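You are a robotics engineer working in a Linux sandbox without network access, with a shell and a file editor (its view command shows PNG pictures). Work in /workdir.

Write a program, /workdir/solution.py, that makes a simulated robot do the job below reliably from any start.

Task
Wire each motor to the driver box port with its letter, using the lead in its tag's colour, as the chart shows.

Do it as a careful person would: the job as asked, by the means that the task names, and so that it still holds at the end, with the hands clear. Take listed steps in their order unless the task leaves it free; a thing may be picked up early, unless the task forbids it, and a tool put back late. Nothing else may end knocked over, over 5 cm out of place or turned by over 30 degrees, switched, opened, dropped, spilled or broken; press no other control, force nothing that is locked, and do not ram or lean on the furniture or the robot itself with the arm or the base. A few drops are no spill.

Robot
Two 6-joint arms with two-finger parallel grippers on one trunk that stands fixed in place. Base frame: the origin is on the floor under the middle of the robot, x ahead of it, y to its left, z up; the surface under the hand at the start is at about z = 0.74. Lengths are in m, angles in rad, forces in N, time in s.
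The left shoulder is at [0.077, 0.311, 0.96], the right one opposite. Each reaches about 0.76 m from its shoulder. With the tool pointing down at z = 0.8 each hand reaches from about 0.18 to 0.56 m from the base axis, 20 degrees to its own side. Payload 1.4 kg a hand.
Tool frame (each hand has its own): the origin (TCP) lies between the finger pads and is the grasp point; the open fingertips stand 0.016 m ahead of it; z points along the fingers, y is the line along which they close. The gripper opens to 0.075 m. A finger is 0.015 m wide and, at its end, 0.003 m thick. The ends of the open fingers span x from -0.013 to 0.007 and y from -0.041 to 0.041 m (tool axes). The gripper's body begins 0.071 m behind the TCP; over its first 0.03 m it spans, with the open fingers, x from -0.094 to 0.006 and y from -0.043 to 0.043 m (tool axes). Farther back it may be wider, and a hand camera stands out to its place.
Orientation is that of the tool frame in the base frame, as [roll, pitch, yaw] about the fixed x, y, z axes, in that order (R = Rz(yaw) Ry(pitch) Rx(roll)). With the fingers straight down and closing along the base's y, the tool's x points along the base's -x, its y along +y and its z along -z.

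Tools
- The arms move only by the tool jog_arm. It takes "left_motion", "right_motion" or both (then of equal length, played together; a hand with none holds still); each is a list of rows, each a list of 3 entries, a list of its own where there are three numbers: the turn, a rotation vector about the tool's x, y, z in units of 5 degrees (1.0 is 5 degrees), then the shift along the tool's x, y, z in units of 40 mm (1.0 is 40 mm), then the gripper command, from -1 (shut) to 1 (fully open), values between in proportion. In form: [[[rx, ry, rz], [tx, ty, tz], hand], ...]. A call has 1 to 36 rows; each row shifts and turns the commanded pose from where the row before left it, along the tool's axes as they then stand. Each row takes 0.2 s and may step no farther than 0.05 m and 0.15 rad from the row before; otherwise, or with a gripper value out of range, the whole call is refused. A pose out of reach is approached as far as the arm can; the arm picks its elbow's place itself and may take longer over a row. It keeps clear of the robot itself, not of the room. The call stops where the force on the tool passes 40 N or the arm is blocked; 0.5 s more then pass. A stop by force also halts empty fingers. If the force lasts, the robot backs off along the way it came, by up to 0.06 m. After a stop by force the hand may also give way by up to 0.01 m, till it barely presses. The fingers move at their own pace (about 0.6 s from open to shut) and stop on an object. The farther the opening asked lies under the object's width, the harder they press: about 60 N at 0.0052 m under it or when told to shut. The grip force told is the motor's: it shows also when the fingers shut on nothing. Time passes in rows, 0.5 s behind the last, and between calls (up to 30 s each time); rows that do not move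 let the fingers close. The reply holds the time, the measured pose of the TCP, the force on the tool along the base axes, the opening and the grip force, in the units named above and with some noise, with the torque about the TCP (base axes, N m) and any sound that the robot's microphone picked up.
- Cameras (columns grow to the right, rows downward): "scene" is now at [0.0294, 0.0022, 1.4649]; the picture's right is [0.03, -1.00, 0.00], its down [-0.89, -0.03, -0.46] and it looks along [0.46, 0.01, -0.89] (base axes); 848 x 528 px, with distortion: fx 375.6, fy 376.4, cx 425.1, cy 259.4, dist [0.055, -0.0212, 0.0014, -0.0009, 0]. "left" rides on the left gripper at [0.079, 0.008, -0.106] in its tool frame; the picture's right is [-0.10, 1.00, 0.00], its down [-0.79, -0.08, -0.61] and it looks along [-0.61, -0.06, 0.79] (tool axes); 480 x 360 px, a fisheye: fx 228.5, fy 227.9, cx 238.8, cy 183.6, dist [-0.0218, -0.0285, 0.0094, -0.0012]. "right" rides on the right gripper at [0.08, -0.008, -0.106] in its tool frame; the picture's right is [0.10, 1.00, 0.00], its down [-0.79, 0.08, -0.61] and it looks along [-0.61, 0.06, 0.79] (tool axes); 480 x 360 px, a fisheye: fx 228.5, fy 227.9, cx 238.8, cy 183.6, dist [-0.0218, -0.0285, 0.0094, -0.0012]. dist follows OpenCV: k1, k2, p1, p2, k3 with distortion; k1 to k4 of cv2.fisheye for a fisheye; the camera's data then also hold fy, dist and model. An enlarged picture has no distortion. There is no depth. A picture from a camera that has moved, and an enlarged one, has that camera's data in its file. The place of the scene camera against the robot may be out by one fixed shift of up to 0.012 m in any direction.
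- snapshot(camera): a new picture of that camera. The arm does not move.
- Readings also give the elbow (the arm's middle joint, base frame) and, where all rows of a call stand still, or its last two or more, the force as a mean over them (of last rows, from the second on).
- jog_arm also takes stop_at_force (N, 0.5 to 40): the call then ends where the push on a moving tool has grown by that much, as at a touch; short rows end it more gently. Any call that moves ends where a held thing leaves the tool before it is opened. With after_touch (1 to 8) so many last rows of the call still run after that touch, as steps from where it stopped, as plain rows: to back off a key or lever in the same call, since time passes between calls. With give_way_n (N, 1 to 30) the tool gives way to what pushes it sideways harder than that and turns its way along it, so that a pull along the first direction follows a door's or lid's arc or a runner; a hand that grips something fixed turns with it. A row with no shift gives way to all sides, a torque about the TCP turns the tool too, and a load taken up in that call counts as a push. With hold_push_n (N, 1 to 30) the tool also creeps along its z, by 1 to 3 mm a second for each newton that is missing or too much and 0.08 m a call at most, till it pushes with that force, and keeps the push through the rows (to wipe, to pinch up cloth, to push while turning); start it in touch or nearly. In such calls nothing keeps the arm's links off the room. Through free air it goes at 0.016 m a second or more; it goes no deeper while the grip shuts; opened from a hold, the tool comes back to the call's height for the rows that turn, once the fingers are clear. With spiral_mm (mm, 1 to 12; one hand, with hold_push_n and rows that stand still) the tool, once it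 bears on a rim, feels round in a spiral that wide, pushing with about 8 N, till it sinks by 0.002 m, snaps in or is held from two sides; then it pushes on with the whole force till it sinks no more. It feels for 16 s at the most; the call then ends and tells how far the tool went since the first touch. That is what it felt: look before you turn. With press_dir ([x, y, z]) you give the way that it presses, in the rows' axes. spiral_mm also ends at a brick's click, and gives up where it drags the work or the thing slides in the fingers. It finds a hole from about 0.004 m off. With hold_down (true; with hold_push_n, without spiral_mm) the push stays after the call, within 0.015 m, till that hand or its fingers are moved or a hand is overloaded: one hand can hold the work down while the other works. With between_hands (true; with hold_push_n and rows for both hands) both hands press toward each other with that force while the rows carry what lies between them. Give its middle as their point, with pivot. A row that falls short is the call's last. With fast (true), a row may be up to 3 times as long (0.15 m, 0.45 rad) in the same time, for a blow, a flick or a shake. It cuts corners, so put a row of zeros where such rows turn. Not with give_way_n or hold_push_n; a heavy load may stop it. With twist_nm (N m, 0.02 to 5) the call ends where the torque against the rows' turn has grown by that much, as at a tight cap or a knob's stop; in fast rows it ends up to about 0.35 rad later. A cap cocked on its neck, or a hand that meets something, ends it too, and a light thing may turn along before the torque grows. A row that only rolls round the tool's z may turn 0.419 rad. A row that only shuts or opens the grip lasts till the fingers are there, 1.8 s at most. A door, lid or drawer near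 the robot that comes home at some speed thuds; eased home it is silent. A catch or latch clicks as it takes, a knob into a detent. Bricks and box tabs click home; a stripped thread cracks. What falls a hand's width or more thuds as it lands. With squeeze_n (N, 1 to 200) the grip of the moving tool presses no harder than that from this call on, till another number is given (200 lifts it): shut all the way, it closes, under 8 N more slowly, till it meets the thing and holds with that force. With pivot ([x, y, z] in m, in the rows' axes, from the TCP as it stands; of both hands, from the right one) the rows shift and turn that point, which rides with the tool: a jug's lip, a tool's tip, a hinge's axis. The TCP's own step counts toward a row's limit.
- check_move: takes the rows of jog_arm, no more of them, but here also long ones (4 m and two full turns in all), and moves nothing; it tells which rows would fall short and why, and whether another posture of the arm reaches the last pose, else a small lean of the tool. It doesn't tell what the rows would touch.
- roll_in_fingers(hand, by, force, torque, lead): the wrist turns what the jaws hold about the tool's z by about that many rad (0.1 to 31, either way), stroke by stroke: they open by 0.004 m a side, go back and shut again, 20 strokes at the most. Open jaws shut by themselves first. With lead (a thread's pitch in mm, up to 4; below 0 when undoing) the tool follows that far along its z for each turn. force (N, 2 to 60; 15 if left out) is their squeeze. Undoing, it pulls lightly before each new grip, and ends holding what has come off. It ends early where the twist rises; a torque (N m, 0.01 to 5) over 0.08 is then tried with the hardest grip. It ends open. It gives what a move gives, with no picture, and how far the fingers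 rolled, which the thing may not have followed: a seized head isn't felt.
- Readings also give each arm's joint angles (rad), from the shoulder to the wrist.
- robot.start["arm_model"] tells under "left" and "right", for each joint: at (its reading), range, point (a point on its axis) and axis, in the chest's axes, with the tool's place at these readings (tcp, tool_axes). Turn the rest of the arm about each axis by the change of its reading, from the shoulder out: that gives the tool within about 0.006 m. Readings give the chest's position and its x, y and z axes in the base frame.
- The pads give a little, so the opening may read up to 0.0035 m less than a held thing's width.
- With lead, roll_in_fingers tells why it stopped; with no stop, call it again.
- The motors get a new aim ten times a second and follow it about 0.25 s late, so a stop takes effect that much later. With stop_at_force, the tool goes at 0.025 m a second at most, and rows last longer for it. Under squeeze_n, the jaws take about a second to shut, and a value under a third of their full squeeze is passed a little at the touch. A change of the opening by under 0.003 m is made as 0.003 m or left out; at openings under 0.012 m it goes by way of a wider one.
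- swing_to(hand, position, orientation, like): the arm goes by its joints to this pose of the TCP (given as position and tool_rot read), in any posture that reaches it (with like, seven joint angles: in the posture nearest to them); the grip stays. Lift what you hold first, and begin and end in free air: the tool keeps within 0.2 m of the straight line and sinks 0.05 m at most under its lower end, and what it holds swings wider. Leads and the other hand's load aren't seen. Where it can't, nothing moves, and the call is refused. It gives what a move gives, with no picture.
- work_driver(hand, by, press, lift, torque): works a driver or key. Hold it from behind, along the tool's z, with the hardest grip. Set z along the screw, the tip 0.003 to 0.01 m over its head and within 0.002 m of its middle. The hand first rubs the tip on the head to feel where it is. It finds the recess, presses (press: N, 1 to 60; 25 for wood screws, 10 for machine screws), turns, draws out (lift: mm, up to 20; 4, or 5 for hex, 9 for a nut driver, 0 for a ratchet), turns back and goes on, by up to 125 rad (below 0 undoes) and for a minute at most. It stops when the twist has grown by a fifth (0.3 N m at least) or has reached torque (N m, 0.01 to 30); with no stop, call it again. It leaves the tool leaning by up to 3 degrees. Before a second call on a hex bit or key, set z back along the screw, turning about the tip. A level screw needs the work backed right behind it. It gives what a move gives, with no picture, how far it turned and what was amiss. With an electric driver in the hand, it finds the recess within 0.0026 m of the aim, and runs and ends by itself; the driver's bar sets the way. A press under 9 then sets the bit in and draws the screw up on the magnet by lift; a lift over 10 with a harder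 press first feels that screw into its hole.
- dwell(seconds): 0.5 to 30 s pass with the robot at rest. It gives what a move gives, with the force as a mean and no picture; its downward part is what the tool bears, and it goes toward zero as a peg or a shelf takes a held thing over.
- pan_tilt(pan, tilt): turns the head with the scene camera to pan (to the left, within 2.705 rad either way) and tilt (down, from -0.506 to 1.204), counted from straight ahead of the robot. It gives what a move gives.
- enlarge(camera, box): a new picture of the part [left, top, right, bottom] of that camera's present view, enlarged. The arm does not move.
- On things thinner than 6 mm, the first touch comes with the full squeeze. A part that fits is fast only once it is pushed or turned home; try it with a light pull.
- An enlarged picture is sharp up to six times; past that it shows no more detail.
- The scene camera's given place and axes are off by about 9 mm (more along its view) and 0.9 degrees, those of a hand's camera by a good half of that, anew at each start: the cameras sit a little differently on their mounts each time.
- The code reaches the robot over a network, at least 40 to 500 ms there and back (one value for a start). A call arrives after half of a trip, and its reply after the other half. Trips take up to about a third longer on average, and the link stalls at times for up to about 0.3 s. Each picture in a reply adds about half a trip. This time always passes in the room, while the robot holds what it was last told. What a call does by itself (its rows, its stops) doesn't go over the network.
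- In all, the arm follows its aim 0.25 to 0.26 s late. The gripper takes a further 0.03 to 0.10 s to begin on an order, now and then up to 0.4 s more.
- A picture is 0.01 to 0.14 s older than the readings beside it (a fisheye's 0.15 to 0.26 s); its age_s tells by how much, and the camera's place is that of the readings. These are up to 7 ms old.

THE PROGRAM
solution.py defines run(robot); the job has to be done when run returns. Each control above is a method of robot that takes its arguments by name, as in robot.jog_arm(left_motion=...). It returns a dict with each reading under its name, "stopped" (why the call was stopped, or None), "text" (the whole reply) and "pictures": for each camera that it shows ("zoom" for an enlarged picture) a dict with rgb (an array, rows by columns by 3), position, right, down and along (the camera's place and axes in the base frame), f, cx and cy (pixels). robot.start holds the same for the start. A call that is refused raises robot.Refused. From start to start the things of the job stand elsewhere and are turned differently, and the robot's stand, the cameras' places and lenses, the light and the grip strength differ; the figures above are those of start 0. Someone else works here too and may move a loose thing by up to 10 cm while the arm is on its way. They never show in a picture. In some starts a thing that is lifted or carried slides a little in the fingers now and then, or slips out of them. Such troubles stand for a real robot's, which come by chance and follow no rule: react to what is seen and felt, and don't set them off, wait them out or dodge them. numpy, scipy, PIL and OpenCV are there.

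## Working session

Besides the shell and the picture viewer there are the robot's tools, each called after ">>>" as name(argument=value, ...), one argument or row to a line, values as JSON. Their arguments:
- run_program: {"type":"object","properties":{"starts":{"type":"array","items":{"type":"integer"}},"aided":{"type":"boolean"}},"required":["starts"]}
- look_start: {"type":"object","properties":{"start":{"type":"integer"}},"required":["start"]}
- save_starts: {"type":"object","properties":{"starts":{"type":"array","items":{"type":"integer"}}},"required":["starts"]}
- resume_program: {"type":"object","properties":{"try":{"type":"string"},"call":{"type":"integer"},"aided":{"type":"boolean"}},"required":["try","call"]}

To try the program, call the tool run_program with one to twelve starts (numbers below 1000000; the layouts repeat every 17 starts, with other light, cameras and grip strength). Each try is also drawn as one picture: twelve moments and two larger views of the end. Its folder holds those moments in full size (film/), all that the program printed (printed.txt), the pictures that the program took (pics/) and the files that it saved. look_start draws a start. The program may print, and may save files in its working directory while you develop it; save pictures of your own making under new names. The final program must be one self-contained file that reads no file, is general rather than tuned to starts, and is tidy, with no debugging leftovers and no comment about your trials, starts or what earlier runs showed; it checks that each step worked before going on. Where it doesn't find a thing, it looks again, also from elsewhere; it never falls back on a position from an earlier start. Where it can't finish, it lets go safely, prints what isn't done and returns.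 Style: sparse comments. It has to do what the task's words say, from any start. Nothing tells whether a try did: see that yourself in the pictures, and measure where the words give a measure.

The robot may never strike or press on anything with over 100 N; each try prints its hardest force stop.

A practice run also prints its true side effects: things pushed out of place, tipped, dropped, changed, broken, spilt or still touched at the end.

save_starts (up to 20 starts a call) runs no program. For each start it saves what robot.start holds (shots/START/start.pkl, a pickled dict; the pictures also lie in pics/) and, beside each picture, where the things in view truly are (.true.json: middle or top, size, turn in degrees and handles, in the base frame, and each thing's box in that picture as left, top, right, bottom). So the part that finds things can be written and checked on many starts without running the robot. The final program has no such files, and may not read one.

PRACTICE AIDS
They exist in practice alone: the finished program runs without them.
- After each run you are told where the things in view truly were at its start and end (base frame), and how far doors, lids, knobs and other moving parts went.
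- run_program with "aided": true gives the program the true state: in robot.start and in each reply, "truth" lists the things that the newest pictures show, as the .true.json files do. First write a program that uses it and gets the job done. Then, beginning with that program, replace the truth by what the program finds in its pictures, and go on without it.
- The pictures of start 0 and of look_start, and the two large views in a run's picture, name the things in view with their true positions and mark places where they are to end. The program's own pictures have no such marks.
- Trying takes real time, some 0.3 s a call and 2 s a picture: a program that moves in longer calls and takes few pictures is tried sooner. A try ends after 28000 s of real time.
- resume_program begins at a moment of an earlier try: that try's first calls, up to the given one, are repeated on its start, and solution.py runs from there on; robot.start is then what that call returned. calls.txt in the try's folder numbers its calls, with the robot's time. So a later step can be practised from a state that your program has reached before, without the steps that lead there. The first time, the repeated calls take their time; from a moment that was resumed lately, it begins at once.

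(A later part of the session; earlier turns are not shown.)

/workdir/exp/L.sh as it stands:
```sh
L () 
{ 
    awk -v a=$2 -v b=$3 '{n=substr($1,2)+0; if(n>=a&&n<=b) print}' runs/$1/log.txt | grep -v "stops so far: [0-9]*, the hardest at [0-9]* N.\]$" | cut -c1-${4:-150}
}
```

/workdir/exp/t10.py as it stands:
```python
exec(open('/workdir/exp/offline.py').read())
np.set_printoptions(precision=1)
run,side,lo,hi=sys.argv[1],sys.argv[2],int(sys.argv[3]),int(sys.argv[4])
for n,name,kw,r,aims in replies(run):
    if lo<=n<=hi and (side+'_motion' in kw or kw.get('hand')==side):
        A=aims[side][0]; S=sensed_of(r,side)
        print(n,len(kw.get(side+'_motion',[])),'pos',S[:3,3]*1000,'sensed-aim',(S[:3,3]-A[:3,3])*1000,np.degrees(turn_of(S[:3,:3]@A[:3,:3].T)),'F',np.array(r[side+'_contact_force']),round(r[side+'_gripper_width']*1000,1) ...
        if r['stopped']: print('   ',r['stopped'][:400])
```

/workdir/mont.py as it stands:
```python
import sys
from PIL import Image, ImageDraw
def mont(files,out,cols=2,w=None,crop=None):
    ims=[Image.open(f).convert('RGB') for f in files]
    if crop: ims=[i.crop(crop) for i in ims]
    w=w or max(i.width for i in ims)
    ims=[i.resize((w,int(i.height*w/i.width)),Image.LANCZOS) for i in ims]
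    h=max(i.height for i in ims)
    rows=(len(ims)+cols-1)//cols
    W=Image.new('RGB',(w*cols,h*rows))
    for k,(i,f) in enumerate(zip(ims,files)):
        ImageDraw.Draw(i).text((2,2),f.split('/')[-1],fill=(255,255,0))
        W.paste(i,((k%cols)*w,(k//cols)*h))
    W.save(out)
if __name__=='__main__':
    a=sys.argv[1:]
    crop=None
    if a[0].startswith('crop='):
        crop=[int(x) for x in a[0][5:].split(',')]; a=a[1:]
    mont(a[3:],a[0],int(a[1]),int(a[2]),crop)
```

```bash
cd /workdir && . exp/L.sh; L 023_start2 283 310 100 | grep -vE "wide|offset"; python3 exp/t10.py 023_start2 right 283 303 | cut -c1-130;  python3 mont.py tmp/a.png 4 300 $(ls runs/023_start2/p/0{28[5-9],29[0-9],30[0-9]}* 2>/dev/null| head -8)
```

```text
[285 384s]  rig 0.86 60 [0.3 0.1 0.1] moved at socket [1.  0.1 0.4]
[285 384s]   held [ 0.2 -0.1  0.3] [-3.4 -0.2 -0.3] 1.00 37 0.0148
[285 384s]   place [-44.9   0.3  -3. ] [ 0.4 -2.6  1.1]
[288 387s]  rig 0.92 80 [0.2 0.1 0.1] moved at socket [-0.2 -0.   2.9]
[288 387s]   held [-0.1  0.1  0.4] [-3.1 -0.   0.8] 1.00 37 0.0148
[288 387s]   place [-19.2   0.8  -1.7] [ 0.6 -0.3  1. ]
[290 390s]   before [-9.8  0.4 -0.1]
[291 392s]   wiggled [-7.3  0.5  0.5]
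[292 397s]   pushed [-5.5  0.2 -0.1] None False
[293 398s]   pulled [-6.7  1.2 -0.4]
[294 402s]   pushed [-5.3 -0.2  0.3] None False
[295 403s]   pulled [-6.4  0.7 -0.7]
[297 404s]  rig 0.47 41 [0.3 0.1 0.1] moved at socket [-0.2 -0.5  2.6]
[297 404s]   held [ 0.2  0.5 -0.3] [-2.7  2.9  2.8] 0.94 32 0.015
[297 404s]   place [-9.   5.1 -0.6] [ 1.4 -3.5  2. ]
[300 407s]  rig 0.76 83 [0.2 0.1 0. ] moved at socket [-0.9  4.4 -0.3]
[300 407s]   held [ 1.8  0.6 -0.9] [-1.8  4.1  3. ] 1.00 25 0.015
[300 407s]   place [-6.4  0.5  0. ] [ 2.2 -0.9  0.9]
[302 409s]   before [-6.4 -0.1  0.2]
[303 412s]   wiggled [-5.7 -0.8  1. ]
[304 416s]   pushed [-6.2 -0.7  0.7] None False
[305 418s]   pulled [-7.6  0.2 -0.1]
[306 422s]   pushed [-6.9 -0.3  0.9] None False
[307 423s]   pulled [-33.  -11.  -16.7]
[309 424s]  rig 0.40 34 [0.4 0.1 0.1] moved at socket [-1.6 -1.6  0.2]
[309 424s]   held [ 2.8  0.5 -1.8] [-0.6  7.9  2. ] 0.89 24 0.0148
[309 424s]   place [-34.1   1.1  -1.1] [1.3 4.8 0. ]
283 11 pos [382.7 -63.6 784.8] sensed-aim [  12.7 -173.7   -9.2] [  5.2  -2.5 -54.4] F [-1.   0.   2.6] 14.8
286 2 pos [399.1 -64.1 788.9] sensed-aim [16.5  0.7  5. ] [-0.3  2.6 -1.1] F [-5.4 -1.9  2.8] 14.8
287 1 pos [409.  -63.3 789.6] sensed-aim [9.  0.4 1.2] [ 0.3 -0.2 -0.1] F [-1.8 -0.6 -0.7] 14.8
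289 1 pos [415.4 -63.3 791.8] sensed-aim [5.7 0.2 3.8] [-0.  -0.2 -0.9] F [-3.2 -1.6  1. ] 14.8
290 1 pos [418.4 -63.5 791.1] sensed-aim [2.4 0.4 1. ] [ 0.3 -0.4  0.2] F [-6.  -1.3  3.8] 14.8
291 11 pos [421.  -63.4 791.9] sensed-aim [1.1 0.9 2.2] [-0.2  0.2  0.2] F [-7.  -4.2  4.8] 14.8
292 17 pos [422.8 -63.6 791.3] sensed-aim [-11.5   0.1  -6.2] [-1.7  2.6  1.3] F [-4.1 -0.2  5.5] 14.8
293 2 pos [421.7 -62.7 791.1] sensed-aim [-5.8  1.9  1.2] [-0.7  0.5  0.6] F [2.3 2.4 3.5] 14.8
294 18 pos [423.  -64.  791.7] sensed-aim [12.1  3.4 14.4] [ 0.7 -3.3 -1. ] F [-0.5  3.9  3.5] 14.8
295 2 pos [422.  -63.2 790.8] sensed-aim [-5.5  1.4  0.9] [-0.8  0.5  0.7] F [-0.6  0.5  5.2] 14.8
296 3 pos [418.1 -59.7 794.1] sensed-aim [ 7.2  7.7 16.8] [ 3.1 -7.4 -1.9] F [ 22.3   7.5 -19.1] 15.0
298 1 pos [418.4 -59.8 794.6] sensed-aim [26.1  3.8  3.3] [ 1.4 -2.5 -1.5] F [ 17.7   3.3 -17.7] 15.0
299 1 pos [418.3 -59.8 795. ] sensed-aim [18.7  4.  -1.8] [ 1.3 -2.4  1. ] F [ 21.7   8.2 -18.7] 15.0
301 1 pos [417.7 -59.9 795. ] sensed-aim [21.1  7.  -3.5] [ 1.1 -2.9  0.9] F [ 18.1   1.4 -16.2] 15.0
302 1 pos [418.2 -60.3 795.1] sensed-aim [18.3  5.4 -4.4] [ 1.7 -1.3  0.8] F [ 14.7   3.1 -14.4] 15.0
303 11 pos [419.  -60.8 796. ] sensed-aim [15.1  4.7 -4.6] [ 1.4 -0.8  0.5] F [ 12.7   4.8 -12.6] 14.8
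```

View /workdir/tmp/a.png

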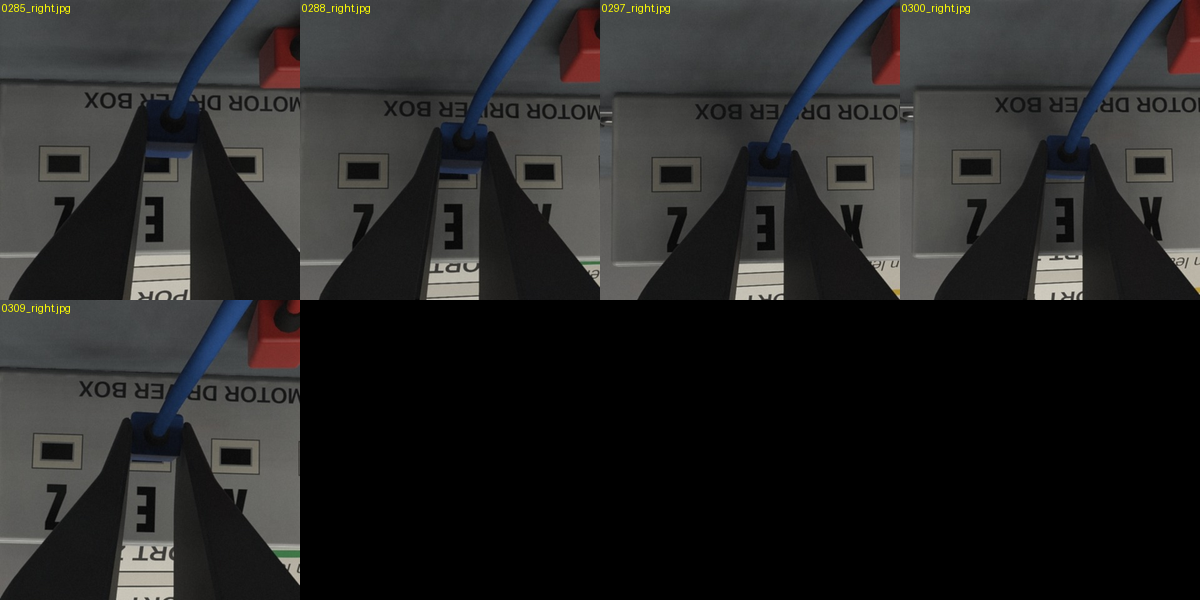

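```bash
cd /workdir; ls; wc -l src/*; cat build.sh
```

```text
__pycache__
build.sh
exp
geo.py
kin.py
mont.py
pics
runs
shots
solution.py
src
start0
tmp
   11 src/0_head.py
  159 src/a_geom.py
  178 src/b_edges.py
  142 src/c_models.py
  124 src/d_leads.py
   57 src/d_scene.py
  221 src/e_hand.py
  133 src/f_bench.py
  214 src/g_plan.py
  275 src/h_job.py
 1514 total
#!/bin/bash
# build.sh [python statements or extra files]: debug build of src + exp/dbg.py into solution.py
cd /workdir
python3 - "$@" <<'PY'
import sys,glob,os
parts=[open(f).read().strip('\n') if os.path.exists(f) else f for f in sorted(glob.glob('src/*.py'))+['exp/dbg.py']+sys.argv[1:]]
open('solution.py','w').write('\n\n\n'.join(parts)+'\n')
PY
python3 -m py_compile solution.py
```

```bash
cd /workdir; cat src/0_head.py src/a_geom.py src/e_hand.py
```

```text
"""Wires each motor to the driver box port with its letter, using the lead in its tag's colour."""
import itertools
from contextlib import suppress

import cv2
import numpy as np
from scipy.ndimage import gaussian_filter1d
from scipy.spatial import cKDTree
from scipy.spatial.transform import Rotation

PIXEL_ORIGIN = 0.5
MM = 0.001
UP = np.array([0.0, 0.0, 1.0])
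GREY = 120.0


def pose(rot=None, at=(0, 0, 0)):
    out = np.eye(4)
    out[:3, :3] = np.eye(3) if rot is None else rot
    out[:3, 3] = at
    return out


def inverse(frame):
    return pose(frame[:3, :3].T, -frame[:3, :3].T @ frame[:3, 3])


def apply(frame, points):
    return np.asarray(points, float) @ frame[:3, :3].T + frame[:3, 3]


def turn(vector):
    return Rotation.from_rotvec(vector).as_matrix()


def turn_of(rot):
    return Rotation.from_matrix(rot).as_rotvec()


def flat(x, y, z, yaw):
    return pose(turn([0, 0, yaw]), (x, y, z))


def heading(frame):
    return float(np.arctan2(frame[1, 0], frame[0, 0]))


def wrap(angle):
    return (angle + np.pi) % (2 * np.pi) - np.pi


def norm(vectors):
    return np.linalg.norm(vectors, axis=-1)


def unit(vectors):
    vectors = np.asarray(vectors, float)
    return vectors / np.maximum(norm(vectors), 1e-12)[..., None]


def grid(*axes):
    return np.stack(np.meshgrid(*axes, indexing="ij"), -1).reshape(-1, len(axes))


def camera_pose(picture):
    axes = np.array([picture["right"], picture["down"], picture["along"]], float).T
    return pose(Rotation.from_matrix(axes).as_matrix(), picture["position"])


def balanced(rgb):
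    """Scales the channels so that the room's greys come out neutral and the table near GREY."""
    pixels = rgb[::4, ::4].reshape(-1, 3)
    pixels = pixels[pixels.mean(1) > 0.55 * np.percentile(pixels.mean(1), 80)] + 1
    cast = np.median(pixels / pixels.mean(1, keepdims=True), 0)
    return rgb * (GREY / np.clip(np.median(pixels.mean(1)), 70, 160) / cast).astype(np.float32)


class View:
    """A picture together with its camera's pose in some frame."""

    def __init__(self, picture, camera=None):
        self.rgb = balanced(np.asarray(picture["rgb"], np.float32))
        self.camera = camera_pose(picture) if camera is None else camera
        self.focal = np.array([picture["f"], picture.get("fy", picture["f"])], float)
        self.centre = np.array([picture["cx"], picture["cy"]], float) - PIXEL_ORIGIN
        self.model = picture.get("model")
        self.dist = np.array(picture.get("dist", np.zeros(5)), float)
        self.size = np.array(self.rgb.shape[1::-1])
        self.blocked = np.zeros(self.rgb.shape[:2], np.float32)
        self.layers = {}

    @property
    def eye(self):
        return self.camera[:3, 3]

    def project(self, points):
        local = (np.asarray(points, float) - self.eye) @ self.camera[:3, :3]
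        k = self.dist
        if self.model == "fisheye":
            radius = np.maximum(norm(local[..., :2]), 1e-9)
            angle = np.minimum(np.arctan2(radius, local[..., 2]), 1.7)
            a2 = angle * angle
            bent = angle * (1 + a2 * (k[0] + a2 * (k[1] + a2 * (k[2] + a2 * k[3]))))
            return local[..., :2] * (bent / radius)[..., None] * self.focal + self.centre
        xy = local[..., :2] / np.maximum(local[..., 2:], 1e-4)
        if self.model == "radial":
            x, y = xy[..., 0], xy[..., 1]
            r2 = np.minimum(x * x + y * y, 3.0)
            gain = 1 + r2 * (k[0] + r2 * (k[1] + r2 * k[4]))
            xy = np.stack([x * gain + 2 * k[2] * x * y + k[3] * (r2 + 2 * x * x),
                           y * gain + 2 * k[3] * x * y + k[2] * (r2 + 2 * y * y)], -1)
        return xy * self.focal + self.centre

    def rays(self, pixels):
        xy = ((np.asarray(pixels, float) - self.centre) / self.focal).reshape(-1, 1, 2)
        if self.model == "fisheye":
            xy = cv2.fisheye.undistortPoints(xy, np.eye(3), self.dist)
        elif self.model == "radial":
            xy = cv2.undistortPoints(xy, np.eye(3), self.dist)
        return unit(np.c_[xy[:, 0], np.ones(len(xy))] @ self.camera[:3, :3].T)

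    def sees(self, pixels, margin=3):
        inside = np.all((pixels >= margin) & (pixels <= self.size - 1 - margin), -1)
        if self.model == "fisheye":
            inside &= norm((pixels - self.centre) / self.focal) < 0.98
        return inside & (sample(self.blocked, pixels) < 0.01)

    def layer(self, name):
        """'white' is high on pale things only; a colour's name gives that colour's strength."""
        if name not in self.layers:
            if name == "grey":
                self.layers[name] = self.rgb.mean(2)
            elif name == "white":
                self.layers[name] = cv2.GaussianBlur(self.rgb, (0, 0), 0.5).min(2)
            else:
                self.layers[name] = colour_strength(self.rgb, name)
        return self.layers[name]

    def tint(self, colour):
        """From 0 to 1: how surely each pixel has this colour."""
        if (colour,) not in self.layers:
            smooth = cv2.GaussianBlur(self.rgb, (0, 0), 0.7)
            self.layers[colour,] = np.clip((colour_strength(smooth, colour) / (smooth.max(2) + 20) - 0.14) / 0.16, 0, 1)
        return self.layers[colour,]

    def slope(self, name, blur):
        blur = max(blur, 1.0)
        smooth = cv2.GaussianBlur(self.layer(name), (0, 0), blur)
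        slope = np.dstack([cv2.Sobel(smooth, cv2.CV_32F, 1, 0), cv2.Sobel(smooth, cv2.CV_32F, 0, 1)]) * blur / 3
        return slope * (self.blocked < 0.01)[..., None]


def sample(image, pixels):
    pixels = np.clip(np.asarray(pixels, np.float32), -1e4, 1e4)
    listed = pixels.reshape(-1, 2)
    count = len(listed)
    padded = np.pad(listed, ((0, 512 - count % 512), (0, 0))).reshape(-1, 512, 2)
    values = cv2.remap(image, padded, None, cv2.INTER_LINEAR, borderMode=cv2.BORDER_REPLICATE)
    return values.reshape((-1,) + image.shape[2:])[:count].reshape(pixels.shape[:-1] + image.shape[2:])


def colour_strength(rgb, colour):
    red, green, blue = np.moveaxis(rgb, -1, 0)
    if colour == "red":
        return red - np.maximum(green, blue) - np.maximum(green - blue, 0)
    if colour == "yellow":
        return np.minimum(red, 1.2 * green) - blue
    if colour == "green":
        return green - np.maximum(red, blue)
    return blue - 0.5 * (red + green)
JOINTS = [0, 1, 3, 4, 5, 6]
STIFFNESS = np.array([80.0, 80.0, 80.0, 10.0, 10.0, 10.0])  # N m per rad
DOWNWARD = np.diag([-1.0, 1.0, -1.0])


class Setback(Exception):
    """A step did not go as planned, so the scene has to be looked at anew."""


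def leaning(yaw, lean):
    """The tool pointing down and forward by lean, with its camera behind it."""
    return turn([0, 0, yaw]) @ turn([0, -lean, 0]) @ DOWNWARD


def lifted(frame, height):
    return pose(at=(0, 0, height)) @ frame


def between(start, end, share):
    rot = start[:3, :3] @ turn(share * turn_of(start[:3, :3].T @ end[:3, :3]))
    return pose(rot, start[:3, 3] + share * (end[:3, 3] - start[:3, 3]))


def gap(start, end):
    return norm(end[:3, 3] - start[:3, 3]), norm(turn_of(start[:3, :3].T @ end[:3, :3]))


class Arm:
    def __init__(self, start, side):
        model = start["arm_model"][side]
        chest = pose(np.array(start["chest axes"]).T, start["chest position"])
        self.home = np.array(model["at"])[JOINTS]
        self.limits = np.array(model["range"])[JOINTS]
        self.points = apply(chest, np.array(model["point"])[JOINTS])
        self.axes = unit(np.array(model["axis"])[JOINTS] @ chest[:3, :3].T)
        self.tool = chest @ pose(turn(turn_of(np.array(model["tool_axes"]).T)), model["tcp"])

    def forward(self, angles):
        frame, points, axes = np.eye(4), [], []
        for point, axis, rot in zip(self.points, self.axes, turn(self.axes * (angles - self.home)[:, None])):
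            points.append(apply(frame, point))
            axes.append(frame[:3, :3] @ axis)
            frame = frame @ pose(rot, point - rot @ point)
        return frame @ self.tool, np.array(points), np.array(axes)

    def solve(self, target, angles=None):
        """Joint angles for a tool pose, or None where it is out of reach."""
        if angles is None:
            toward = target[:2, 3] - self.points[0, :2]
            swing = np.arctan2(toward[1], toward[0]) * self.axes[0, 2]
            angles = np.array([swing, 0.6, 1.8, 0.4, 1.57, 0.0])
        for _ in range(25):
            frame, points, axes = self.forward(angles)
            miss = np.r_[target[:3, 3] - frame[:3, 3], 0.3 * turn_of(target[:3, :3] @ frame[:3, :3].T)]
            if norm(miss) < 2e-5:
                return angles
            jacobian = np.r_[np.cross(axes, frame[:3, 3] - points).T, 0.3 * axes.T]
            change = jacobian.T @ np.linalg.solve(jacobian @ jacobian.T + 1e-5 * np.eye(6), miss)
            angles = np.clip(angles + change * min(1.0, 0.6 / np.abs(change).max()), *self.limits.T)
        return None

    def ease(self, target):
        """How far (rad) the pose keeps from the joints' ends and a stretched elbow; below 0 out of reach."""
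        angles = self.solve(target)
        if angles is None:
            return -1.0
        room = np.minimum(angles - self.limits[:, 0], self.limits[:, 1] - angles)
        return float(min(3 * room.min(), angles[2] - 0.35))


class Hand:
    """One arm. Poses given to it are true ones; its readings are off by offset and skew."""

    def __init__(self, robot, side):
        self.robot, self.side = robot, side
        self.sign = 1 if side == "left" else -1
        self.arm = Arm(robot.start, side)
        self.read(robot.start)
        self.aim = self.sensed.copy()
        self.order = min(self.opening, FULL_OPENING)
        self.camera = inverse(self.sensed) @ camera_pose(robot.start["pictures"][side])
        self.offset, self.skew, self.lag = np.zeros(3), np.eye(3), np.zeros(3)
        self.held, self.strayed = None, False
        self.rest = pose(leaning(0, 0.3), (0.2, self.sign * 0.53, 1.0))
        self.lens = View(robot.start["pictures"][side])

    def read(self, reply):
        self.reply = reply
        rot = Rotation.from_euler("xyz", reply[self.side + "_tool_rot"]).as_matrix()
        self.sensed = pose(rot, reply[self.side + "_position"])
        self.opening = reply[self.side + "_gripper_width"]

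    @property
    def tool(self):
        return pose(self.sensed[:3, :3] @ self.skew, self.sensed[:3, 3] + self.offset)

    def as_read(self, tool):
        return pose(tool[:3, :3] @ self.skew.T, tool[:3, 3] - self.offset)

    def learn(self, tool):
        """Takes in the tool's true pose as a picture showed it."""
        self.skew = self.sensed[:3, :3].T @ tool[:3, :3]
        self.offset = tool[:3, 3] - self.sensed[:3, 3]

    def rows(self, aims):
        grip = float(np.clip(2 * self.order / FULL_OPENING - 1, -1, 1))
        steps = [inverse(start) @ end for start, end in zip([self.aim] + aims, aims)]
        return {self.side + "_motion": [[(turn_of(step[:3, :3]) / np.radians(5)).tolist(), (step[:3, 3] / 0.04).tolist(), grip]
                                        for step in steps]}

    def jog(self, aims, may_stop=False):
        """Plays a row for each aim, or several where one would be too long; returns what was heard."""
        steps, heard = [], ""
        for start, aim in zip([self.aim] + aims, aims):
            count = max(1, int(np.ceil(np.max(np.divide(gap(start, aim), (0.049, 0.145))))))
            steps += [between(start, aim, (i + 1) / count) for i in range(count)]
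        for first in range(0, len(steps), 36):
            batch = steps[first:first + 36]
            reply = self.robot.jog_arm(**self.rows(batch))
            self.read(reply)
            self.aim, heard = batch[-1], heard + str(reply.get("heard", ""))
            if reply["stopped"] or "out of reach" in reply["text"]:
                self.read(self.robot.dwell(seconds=0.6))
                self.aim, self.lag, self.strayed = self.sensed, np.zeros(3), True
                if may_stop:
                    break
                raise Setback(f"the {self.side} arm did not get there: {reply['stopped'] or 'out of reach'}")
        return heard

    def could_go(self, *tools):
        """Asks the robot whether the hand can go through these poses and back to rest."""
        aims = [self.as_read(tool) for tool in tools] + [self.rest]
        try:
            return "fall short" not in self.robot.check_move(**self.rows(aims))["text"]
        except self.robot.Refused:
            return False

    def park(self):
        if gap(self.sensed, self.rest)[0] > 0.05:
            with suppress(Setback):
                self.move(lifted(self.tool, max(0.0, TABLE_Z + 0.1 - self.tool[2, 3])), self.rest)
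        if self.strayed:
            self.read(self.robot.swing_to(hand=self.side, position=self.rest[:3, 3].tolist(),
                                          orientation=Rotation.from_matrix(self.rest[:3, :3]).as_euler("xyz").tolist(),
                                          like=np.insert(self.arm.solve(self.rest), 2, 0).tolist()))
            self.strayed = bool(self.reply["stopped"])
            self.aim = self.sensed if self.strayed else self.rest

    def move(self, *tools, speed=0.24):
        """Goes through true tool poses on straight lines, starting and ending gently."""
        stops = [self.aim] + [self.as_read(tool) for tool in tools]
        lengths = [max(shift / (0.2 * speed), angle / min(0.14, 0.8 * speed), 1e-6)
                   for shift, angle in itertools.starmap(gap, zip(stops, stops[1:]))]
        marks = np.r_[0, np.cumsum(lengths)]
        count = int(np.ceil(marks[-1] + (1.5 if marks[-1] > 1 else 0)))
        pace = np.minimum(np.minimum(np.arange(count), np.arange(count)[::-1]) * 0.4 + 0.45, 1)
        aims = []
        for mark in np.cumsum(pace) / pace.sum() * marks[-1]:
            leg = min(np.searchsorted(marks, mark), len(lengths)) - 1
            aims.append(between(stops[leg], stops[leg + 1], (mark - marks[leg]) / lengths[leg]))
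        self.lag = np.zeros(3)
        self.jog(aims)
        if self.strayed:  # after a stop, only a rest in free air tells where the command lies
            self.aim = self.sensed

    def creep(self, tool, tolerance=np.inf):
        """A short step, with the command led by as much as the soft joints have stayed behind."""
        for _ in range(4):
            goal = pose(at=self.lag) @ self.as_read(tool)
            count = int(gap(self.aim, goal)[0] / 0.015) + 1
            self.jog([between(self.aim, goal, (i + 1) / count) for i in range(count)])
            miss = tool[:3, 3] - self.tool[:3, 3]
            self.lag = np.clip(self.lag + 0.75 * miss, -0.012, 0.012)
            if norm(miss) < tolerance:
                break

    def pressing(self, tool, force, point):
        """The aim at which the joints, bent by a force at point, leave the tool in its pose."""
        angles = self.arm.solve(self.as_read(tool))
        if angles is None:
            raise Setback("the socket is out of reach")
        _, points, axes = self.arm.forward(angles)
        torques = np.cross(axes, point - self.offset - points) @ force
        return pose(at=self.lag) @ self.arm.forward(angles + torques / STIFFNESS)[0]

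    def set_opening(self, opening):
        self.order = opening
        self.jog([self.aim], may_stop=True)

    def can_reach(self, *tools):
        return all(self.arm.ease(self.as_read(tool)) > 0.12 for tool in tools)

    def view(self, picture):
        view = View(picture, self.tool @ self.camera)
        for hull in hand_hulls(self.opening):
            block(view, apply(self.tool, hull), 0.8 * MM)
        return view

    def look(self):
        return self.view(self.robot.snapshot(camera=self.side)["pictures"][self.side])

    def look_closely(self, point, half_width):
        self.lens.camera = self.tool @ self.camera
        middle = np.clip(self.lens.project(point), 60, self.lens.size - 60)
        half = np.clip(half_width * self.lens.focal[0] / norm(point - self.lens.eye), 30, 120)
        box = np.r_[np.maximum(middle - half, 0), np.minimum(middle + half, self.lens.size)]
        return self.view(self.robot.enlarge(camera=self.side, box=[int(v) for v in box])["pictures"]["zoom"])

    def find_fingers(self):
        """Corrects the camera's place on the tool from where it sees the fingertips."""
        view = self.look_closely(apply(self.tool, APEX), self.opening / 2 + 0.025)
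        view.camera, view.blocked = self.camera, 0 * view.blocked
        parts = [(finger_edges(self.opening), "grey")]
        toward = unit(APEX - view.eye)
        across = unit(np.cross(toward, FRONT))
        shifts = grid(np.arange(-20, 21, 2), np.arange(-13, 14), np.arange(-13, 14)) * MM
        frame = best_shift(view, parts, np.eye(4), shifts @ [toward, across, np.cross(toward, across)], 0.7 * MM)
        fit = fit_model([view], lambda eye: parts, frame, [0.01] * 3 + [0.004] * 3, stages=(2, 1.4, 1, 1))
        if fit.share > 0.7:
            self.camera = inverse(fit.frame) @ self.camera
        return fit.share > 0.7
```

```bash
cd /workdir; cat src/h_job.py
```

```text
MOST_SETBACKS = 8
SEARCH = np.array([(0, 0), (0, 1.2), (1.5, 0), (-1.5, 0), (0, -1.5)]) * MM
DITHER = ((3, 0), (0, 3), (-3, 0), (0, -3))  # N across a push, to break the friction
WIGGLE = np.array([(5, 0), (0, 5), (-6, 0), (0, -5), (5, 0), (0, 5), (-3, 0), (0, 0)]) * MM


class Job:
    def __init__(self, robot):
        self.robot = robot
        self.bench = Bench(robot)
        self.hands = [Hand(robot, side) for side in ("left", "right")]
        self.planner = Planner(self.bench, self.hands)

    def prepare(self):
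        for hand in self.hands:
            hand.park()
        if not self.bench.look_anew():
            raise Setback("the driver box and the motors were not found")
        for hand in self.hands:
            for y in (0.15, 0.1, 0.2):
                hand.order = FULL_OPENING
                hand.move(self.bench.rig @ pose(leaning(0, 0.2), (-0.16, hand.sign * y, 0.125)))
                if hand.find_fingers() and self.see_rig(hand, hand.sign * y, reach=0.045):
                    break
            hand.park()

    def fit_rig(self, hand, view, guess, leeway, **stages):
        """Fits the rig in a hand's view, leaving out what plugs cover."""
        bench, unmasked = self.bench, view.blocked.copy()
        plugs = [guess @ inverse(bench.rig) @ bench.seat(y) for lead in bench.leads for y in lead.seated]
        for plug in plugs + ([] if hand.held is None else [hand.tool @ hand.held]):
            block(view, apply(plug, np.r_[corners(PLUG_BODY), corners(PLUG_CONE)]), 0.7 * MM)
        fit = fit_model([view], bench.model, guess, leeway, **stages)
        view.blocked = unmasked
        return fit

    def see_rig(self, hand, y, reach=0.0):
        """Learns where the hand truly is from its view of the rig around y; returns that view."""
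        rig = self.bench.rig
        if reach:
            view = hand.look()
            edges = self.bench.model(self.bench.local(view.eye))[0][0]
            edges, toward = edges.pick(np.abs(edges.points[:, 1] - y) < 0.14), unit(apply(rig, (0, y, 0.03)) - view.eye)
            slides = [slide_model(view, edges, "white", turned_about(view.eye, toward * roll) @ rig, reach)
                      for roll in np.radians(np.arange(-10, 11, 2.5))]
            fits = [self.fit_rig(hand, view, guess, [0.015] * 3 + [0.05] * 3, stages=(4, 3, 3, 2, 1.4, 1, 1))
                    for _, guess in sorted(slides, key=lambda slide: -slide[0])[:2]]
            fit = max(fits, key=lambda fit: fit.share)
            note(' wide rig %.2f %d' % (fit.share, fit.support))  #D
            if fit.share < 0.42:
                return None
            hand.learn(rig @ inverse(fit.frame) @ hand.tool)
        view = hand.look_closely(apply(rig, (0, y, 0.03)), 0.06)
        fit = self.fit_rig(hand, view, rig, [0.005] * 3 + [0.025] * 3)
        note(' rig %.2f %d' % (fit.share, fit.support), np.sqrt(np.diag(fit.spread))[:3] * 1000, 'moved at socket', (apply(inverse(rig) @ fit.frame, (0, y, SOCKET_Z)) - (0, y, SOCKET_Z)) * 1000)  #D
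        if fit.share < 0.38 or fit.support < 25:
            return view if reach else None
        view.camera = rig @ inverse(fit.frame) @ view.camera
        hand.learn(rig @ inverse(fit.frame) @ hand.tool)
        note('  offset', hand.offset * 1000, np.degrees(turn_of(hand.skew)))  #D
        return view

    def see_held(self, hand, colour, view=None):
        """Finds how the plug lies in the fingers."""
        plug, leeway = hand.tool @ hand.held, [0.003] * 3 + [0.1] * 3
        view = view or hand.look_closely(plug[:3, 3], 0.028)
        fit = fit_model([view], PlugModel(colour), plug, leeway)
        if fit.share < 0.75 or fit.support < 18:
            note('  held fit poor %.2f %d' % (fit.share, fit.support))  #D
            view = hand.look_closely(plug[:3, 3], 0.03)
            guesses = [plug @ pose(turn([0, pitch, 0]), (0, 0, z)) for pitch in np.radians(np.arange(-40, 41, 10))
                       for z in (0, -4 * MM, 4 * MM, -8 * MM)]
            fit = fit_plug(view, colour, guesses, [0.005, 0.002, 0.005, 0.05, 0.2, 0.05])
        note('  held', show(plug_grasp(40) @ inverse(hand.tool) @ fit.frame), '%.2f %d' % (fit.share, fit.support), hand.opening)  #D
        if fit.share < 0.6 or fit.support < 12 or not 0.01 < hand.opening < 0.019:
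            raise Setback(f"the {colour} plug is not in the fingers as it should be")
        hand.held = inverse(hand.tool) @ fit.frame

    def pick(self, hand, grasp, plug, colour):
        def tool_on(plug):
            pitch = np.clip(-np.arcsin(plug[2, 0]), -0.06, 0.35)
            return flat(*plug[:3, 3], heading(plug)) @ pose(turn([0, pitch, 0])) @ grasp

        hand.order = PICK_OPENING
        hand.move(lifted(plug @ grasp, 0.1), lifted(plug @ grasp, 0.04))
        fit = plug_near(hand.look_closely(plug[:3, 3], 0.055), colour, plug)
        if fit is None:
            raise Setback(f"the {colour} plug is not where it was seen")
        note(' seen', show(inverse(plug) @ fit.frame), '%.2f %.2f' % (fit.share, fit.agreement))  #D
        hand.creep(lifted(tool_on(fit.frame), 0.016))
        for _ in range(4):
            plug = fit.frame
            fit = fit_plug(hand.look_closely(plug[:3, 3], 0.03), colour, [plug], [0.005] * 3 + [0.08, 0.08, 0.1])
            if fit.share < 0.55 or fit.agreement < 0.6:
                raise Setback(f"the {colour} plug is no longer between the fingers")
            tool = tool_on(fit.frame)
            miss = fit.frame[:3, :3].T @ (apply(hand.tool, APEX) - apply(tool, APEX))
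            note(' plug %.2f %.2f' % (fit.share, fit.agreement), eul(fit.frame), 'miss', miss * 1000)  #D
            if np.all(np.abs(miss) < np.array([2.5, 3, 2]) * MM):
                break
            hand.creep(tool, 2 * MM)
        if np.abs(miss).max() > 7 * MM:
            raise Setback(f"the fingers do not get around the {colour} plug")
        hand.set_opening(0.0)
        hand.held = inverse(hand.tool) @ fit.frame
        hand.move(lifted(hand.tool, 0.025), speed=0.12)
        self.see_held(hand, colour)

    def insert(self, hand, colour, y):
        seat = self.bench.seat(y)

        def at(back, aside=(0, 0)):
            return seat @ pose(at=(-back, *aside)) @ inverse(hand.held)

        def push(tool, force, across=(0, 0)):
            force = seat[:3, :3] @ (force, across[0], across[1] - 0.1 * max(force, 0))
            return hand.pressing(tool, force, apply(seat, (PLUG_BODY[1, 0], 0, 0)))

        def place():
            return (inverse(seat) @ hand.tool @ hand.held)[:3, 3]

        def look(reach):
            view = self.see_rig(hand, y, reach) or self.see_rig(hand, y, 0.035)
            if view is None:
                raise Setback("the socket is not to be seen")
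            self.see_held(hand, colour, view)
            apex, *front = apply(inverse(hand.held), np.array([APEX, (-0.008, 0, 0.016), (-0.036, 0, -0.017)]))
            if max(front[0][0], front[1][0]) > PLUG_BODY[1, 0] - 2 * MM or apex[0] < PLUG_BODY[0, 0] - 2 * MM or apex[2] > 2 * MM:
                raise Setback(f"the {colour} plug is held badly")
            note('  place', show(inverse(seat) @ hand.tool @ hand.held))  #D

        for attempt, aside in enumerate(SEARCH):
            if attempt:
                hand.move(at(0.036), speed=0.1)
            look(0.0 if attempt else 0.025)
            hand.creep(at(0.028, aside))
            hand.creep(at(0.019, aside))
            look(0.0)
            hand.creep(at(0.013, aside))
            hand.creep(at(0.009, aside))
            note('  before', place() * 1000)  #D
            for round_ in range(3):
                touch = [] if round_ else [push(at(0.005, aside), force) for force in (0, 1.2, 2)]
                hand.jog(touch + [push(at(0.005, aside + step), 2) for step in WIGGLE])
                miss = aside - place()[1:]
                note('  wiggled', place() * 1000)  #D
                if not 1.5 * MM < np.abs(miss).max() < 7 * MM:
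                    break
                hand.lag += seat[:3, 1:3] @ miss
            if np.abs(miss).max() > 4 * MM:
                continue
            home = at(0.002, aside)
            for peak in (22 + attempt, 26 + attempt):
                ramp = [push(home, force) for force in np.linspace(4, peak, 6)]
                heard = hand.jog(ramp + [push(home, peak, across) for across in DITHER] + ramp[::-1] + [push(home, 0)], may_stop=True)
                deepest = place()[0]
                note('  pushed', place() * 1000, hand.strayed and 'stop' or None, 'snap' in heard)  #D
                hand.jog([push(home, force) for force in (-1.5, -3)])
                note('  pulled', place() * 1000)  #D
                if place()[0] < max(deepest - 6 * MM, -0.012):
                    break
                if "snap" in heard:
                    hand.jog([pose(at=hand.lag) @ hand.sensed])
                    return
        raise Setback(f"the {colour} plug did not go into its socket")

    def let_go(self, hand):
        hand.set_opening(0.028)
        hand.held = None
        hand.move(pose(at=self.bench.rig[:3, :3] @ (-0.008, 0, 0.045)) @ hand.tool, speed=0.12)

    def carry(self, lead, socket, hand, grasp, plug, way):
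        """Takes a plug along the way and into the socket; with no socket, lays it down."""
        note('CARRY', lead.colour, hand.side, socket, *(show(inverse(self.bench.rig) @ stop) for stop in [plug] + way))  #D
        self.pick(hand, grasp, plug, lead.colour)
        hand.move(*(stop @ inverse(hand.held) for stop in way[1:]), speed=0.16)
        if socket is not None:
            self.insert(hand, lead.colour, socket)
            lead.latched.add(socket)
        self.let_go(hand)

    def tow(self, lead, hand, grip, way):
        """Takes the lead by its cable and pulls it along the way."""
        note('TOW', lead.colour, hand.side, *(show(inverse(self.bench.rig) @ stop) for stop in [grip] + way[::3] + way[-1:]))  #D
        hand.order = PICK_OPENING
        hand.move(lifted(grip, 0.11), lifted(grip, 0.035))
        tip = apply(grip, APEX)
        view = hand.look_closely(tip, 0.05)
        self.bench.hide_rig(view)
        near = [frame[:3, 3] for frame in strands(coloured_points(view, lead.colour, TABLE_Z + CABLE_RADIUS))
                if abs(frame[:3, 0] @ grip[:3, 1]) < 0.4]
        if distances(tip, near) > 0.022:
            raise Setback(f"the {lead.colour} cable is not where it was seen")
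        cable = min(near, key=lambda point: norm(point - tip))
        note(' cable', (cable - tip) * 1000)  #D
        grip = pose(at=(cable - tip) * (1, 1, 0)) @ grip
        hand.move(lifted(grip, 0.012), lifted(grip, -0.012), speed=0.1)
        hand.set_opening(0.0)
        note(' gripped', hand.opening, show(inverse(grip) @ hand.tool))  #D
        hand.held = pose(at=APEX)
        if hand.opening < 0.7 * MM:
            raise Setback(f"the fingers missed the {lead.colour} cable")
        hand.move(*way, speed=0.14)
        self.let_go(hand)

    def put_down(self, hand):
        """After a setback: lays whatever the hand holds on the table and lets go."""
        x, y, _ = self.bench.local(apply(hand.tool, APEX))
        back = min(0.0, LANE - x) if abs(y) < RIG_END + 0.03 and x < 0.02 else 0.0
        hand.move(pose(at=self.bench.rig[:3, :3] @ (back, 0, 0)) @ hand.tool, speed=0.1)
        hand.move(lifted(hand.tool, TABLE_Z + 4 * MM - apply(hand.tool, APEX)[2]), speed=0.1)
        self.let_go(hand)

    def step(self, lead):
        """Brings one lead a step further."""
        bench, planner = self.bench, self.planner
        bench.find_plugs(lead)
        plan = planner.by_plug(lead, lead.plugs, lead.points)
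        if plan:
            return self.carry(lead, plan[0], *plan[1])
        plan = planner.by_cable(lead)
        if plan:
            return self.tow(lead, *plan)
        bench.look_anew()
        raise Setback(f"the {lead.colour} lead is out of sight or reach")

    def urgency(self, lead):
        """Leads that have to change sides go first, and take up the room before their motors only when all have."""
        if lead.changes_side is None and len(lead.points):
            lead.changes_side = np.median(self.bench.local(lead.points)[:, 1]) * lead.motor < 0
        stage = bool(lead.seated) if lead.changes_side else 3 - bool(lead.seated)
        return lead.setbacks // 3, stage

    def clear_away(self):
        """Leaves both hands empty and out of the head camera's way."""
        for hand in self.hands:
            if hand.held is not None:
                with suppress(Setback):
                    self.put_down(hand)
            if hand.held is not None:
                hand.set_opening(PICK_OPENING)
                hand.held = None
            with suppress(self.robot.Refused):
                hand.park()

    def work(self):
        for _ in range(60):
            self.bench.survey()
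            checkpoint(self)  #D
            todo = [lead for lead in self.bench.leads if lead.empty and lead.setbacks < MOST_SETBACKS]
            if not todo:
                return
            lead = min(todo, key=self.urgency)
            try:
                self.step(lead)
            except (Setback, self.robot.Refused) as setback:
                note('SETBACK', setback)  #D
                lead.setbacks += 1
                if STRICT: return  #D
            self.clear_away()
            if LIMIT and REC.t > LIMIT: return self.bench.survey()  #D


def run(robot):
    robot = Recorder(robot)  #D
    job = Job(robot)
    robot.job = job  #D
    try:
        job.prepare()
        job.work()
    except Setback as setback:
        print("Stopped:", setback)
    for lead in job.bench.leads:
        if lead.empty:
            print(f"Not done: motor {lead.letter} is not wired to port {lead.letter} with the {lead.colour} lead.")
```

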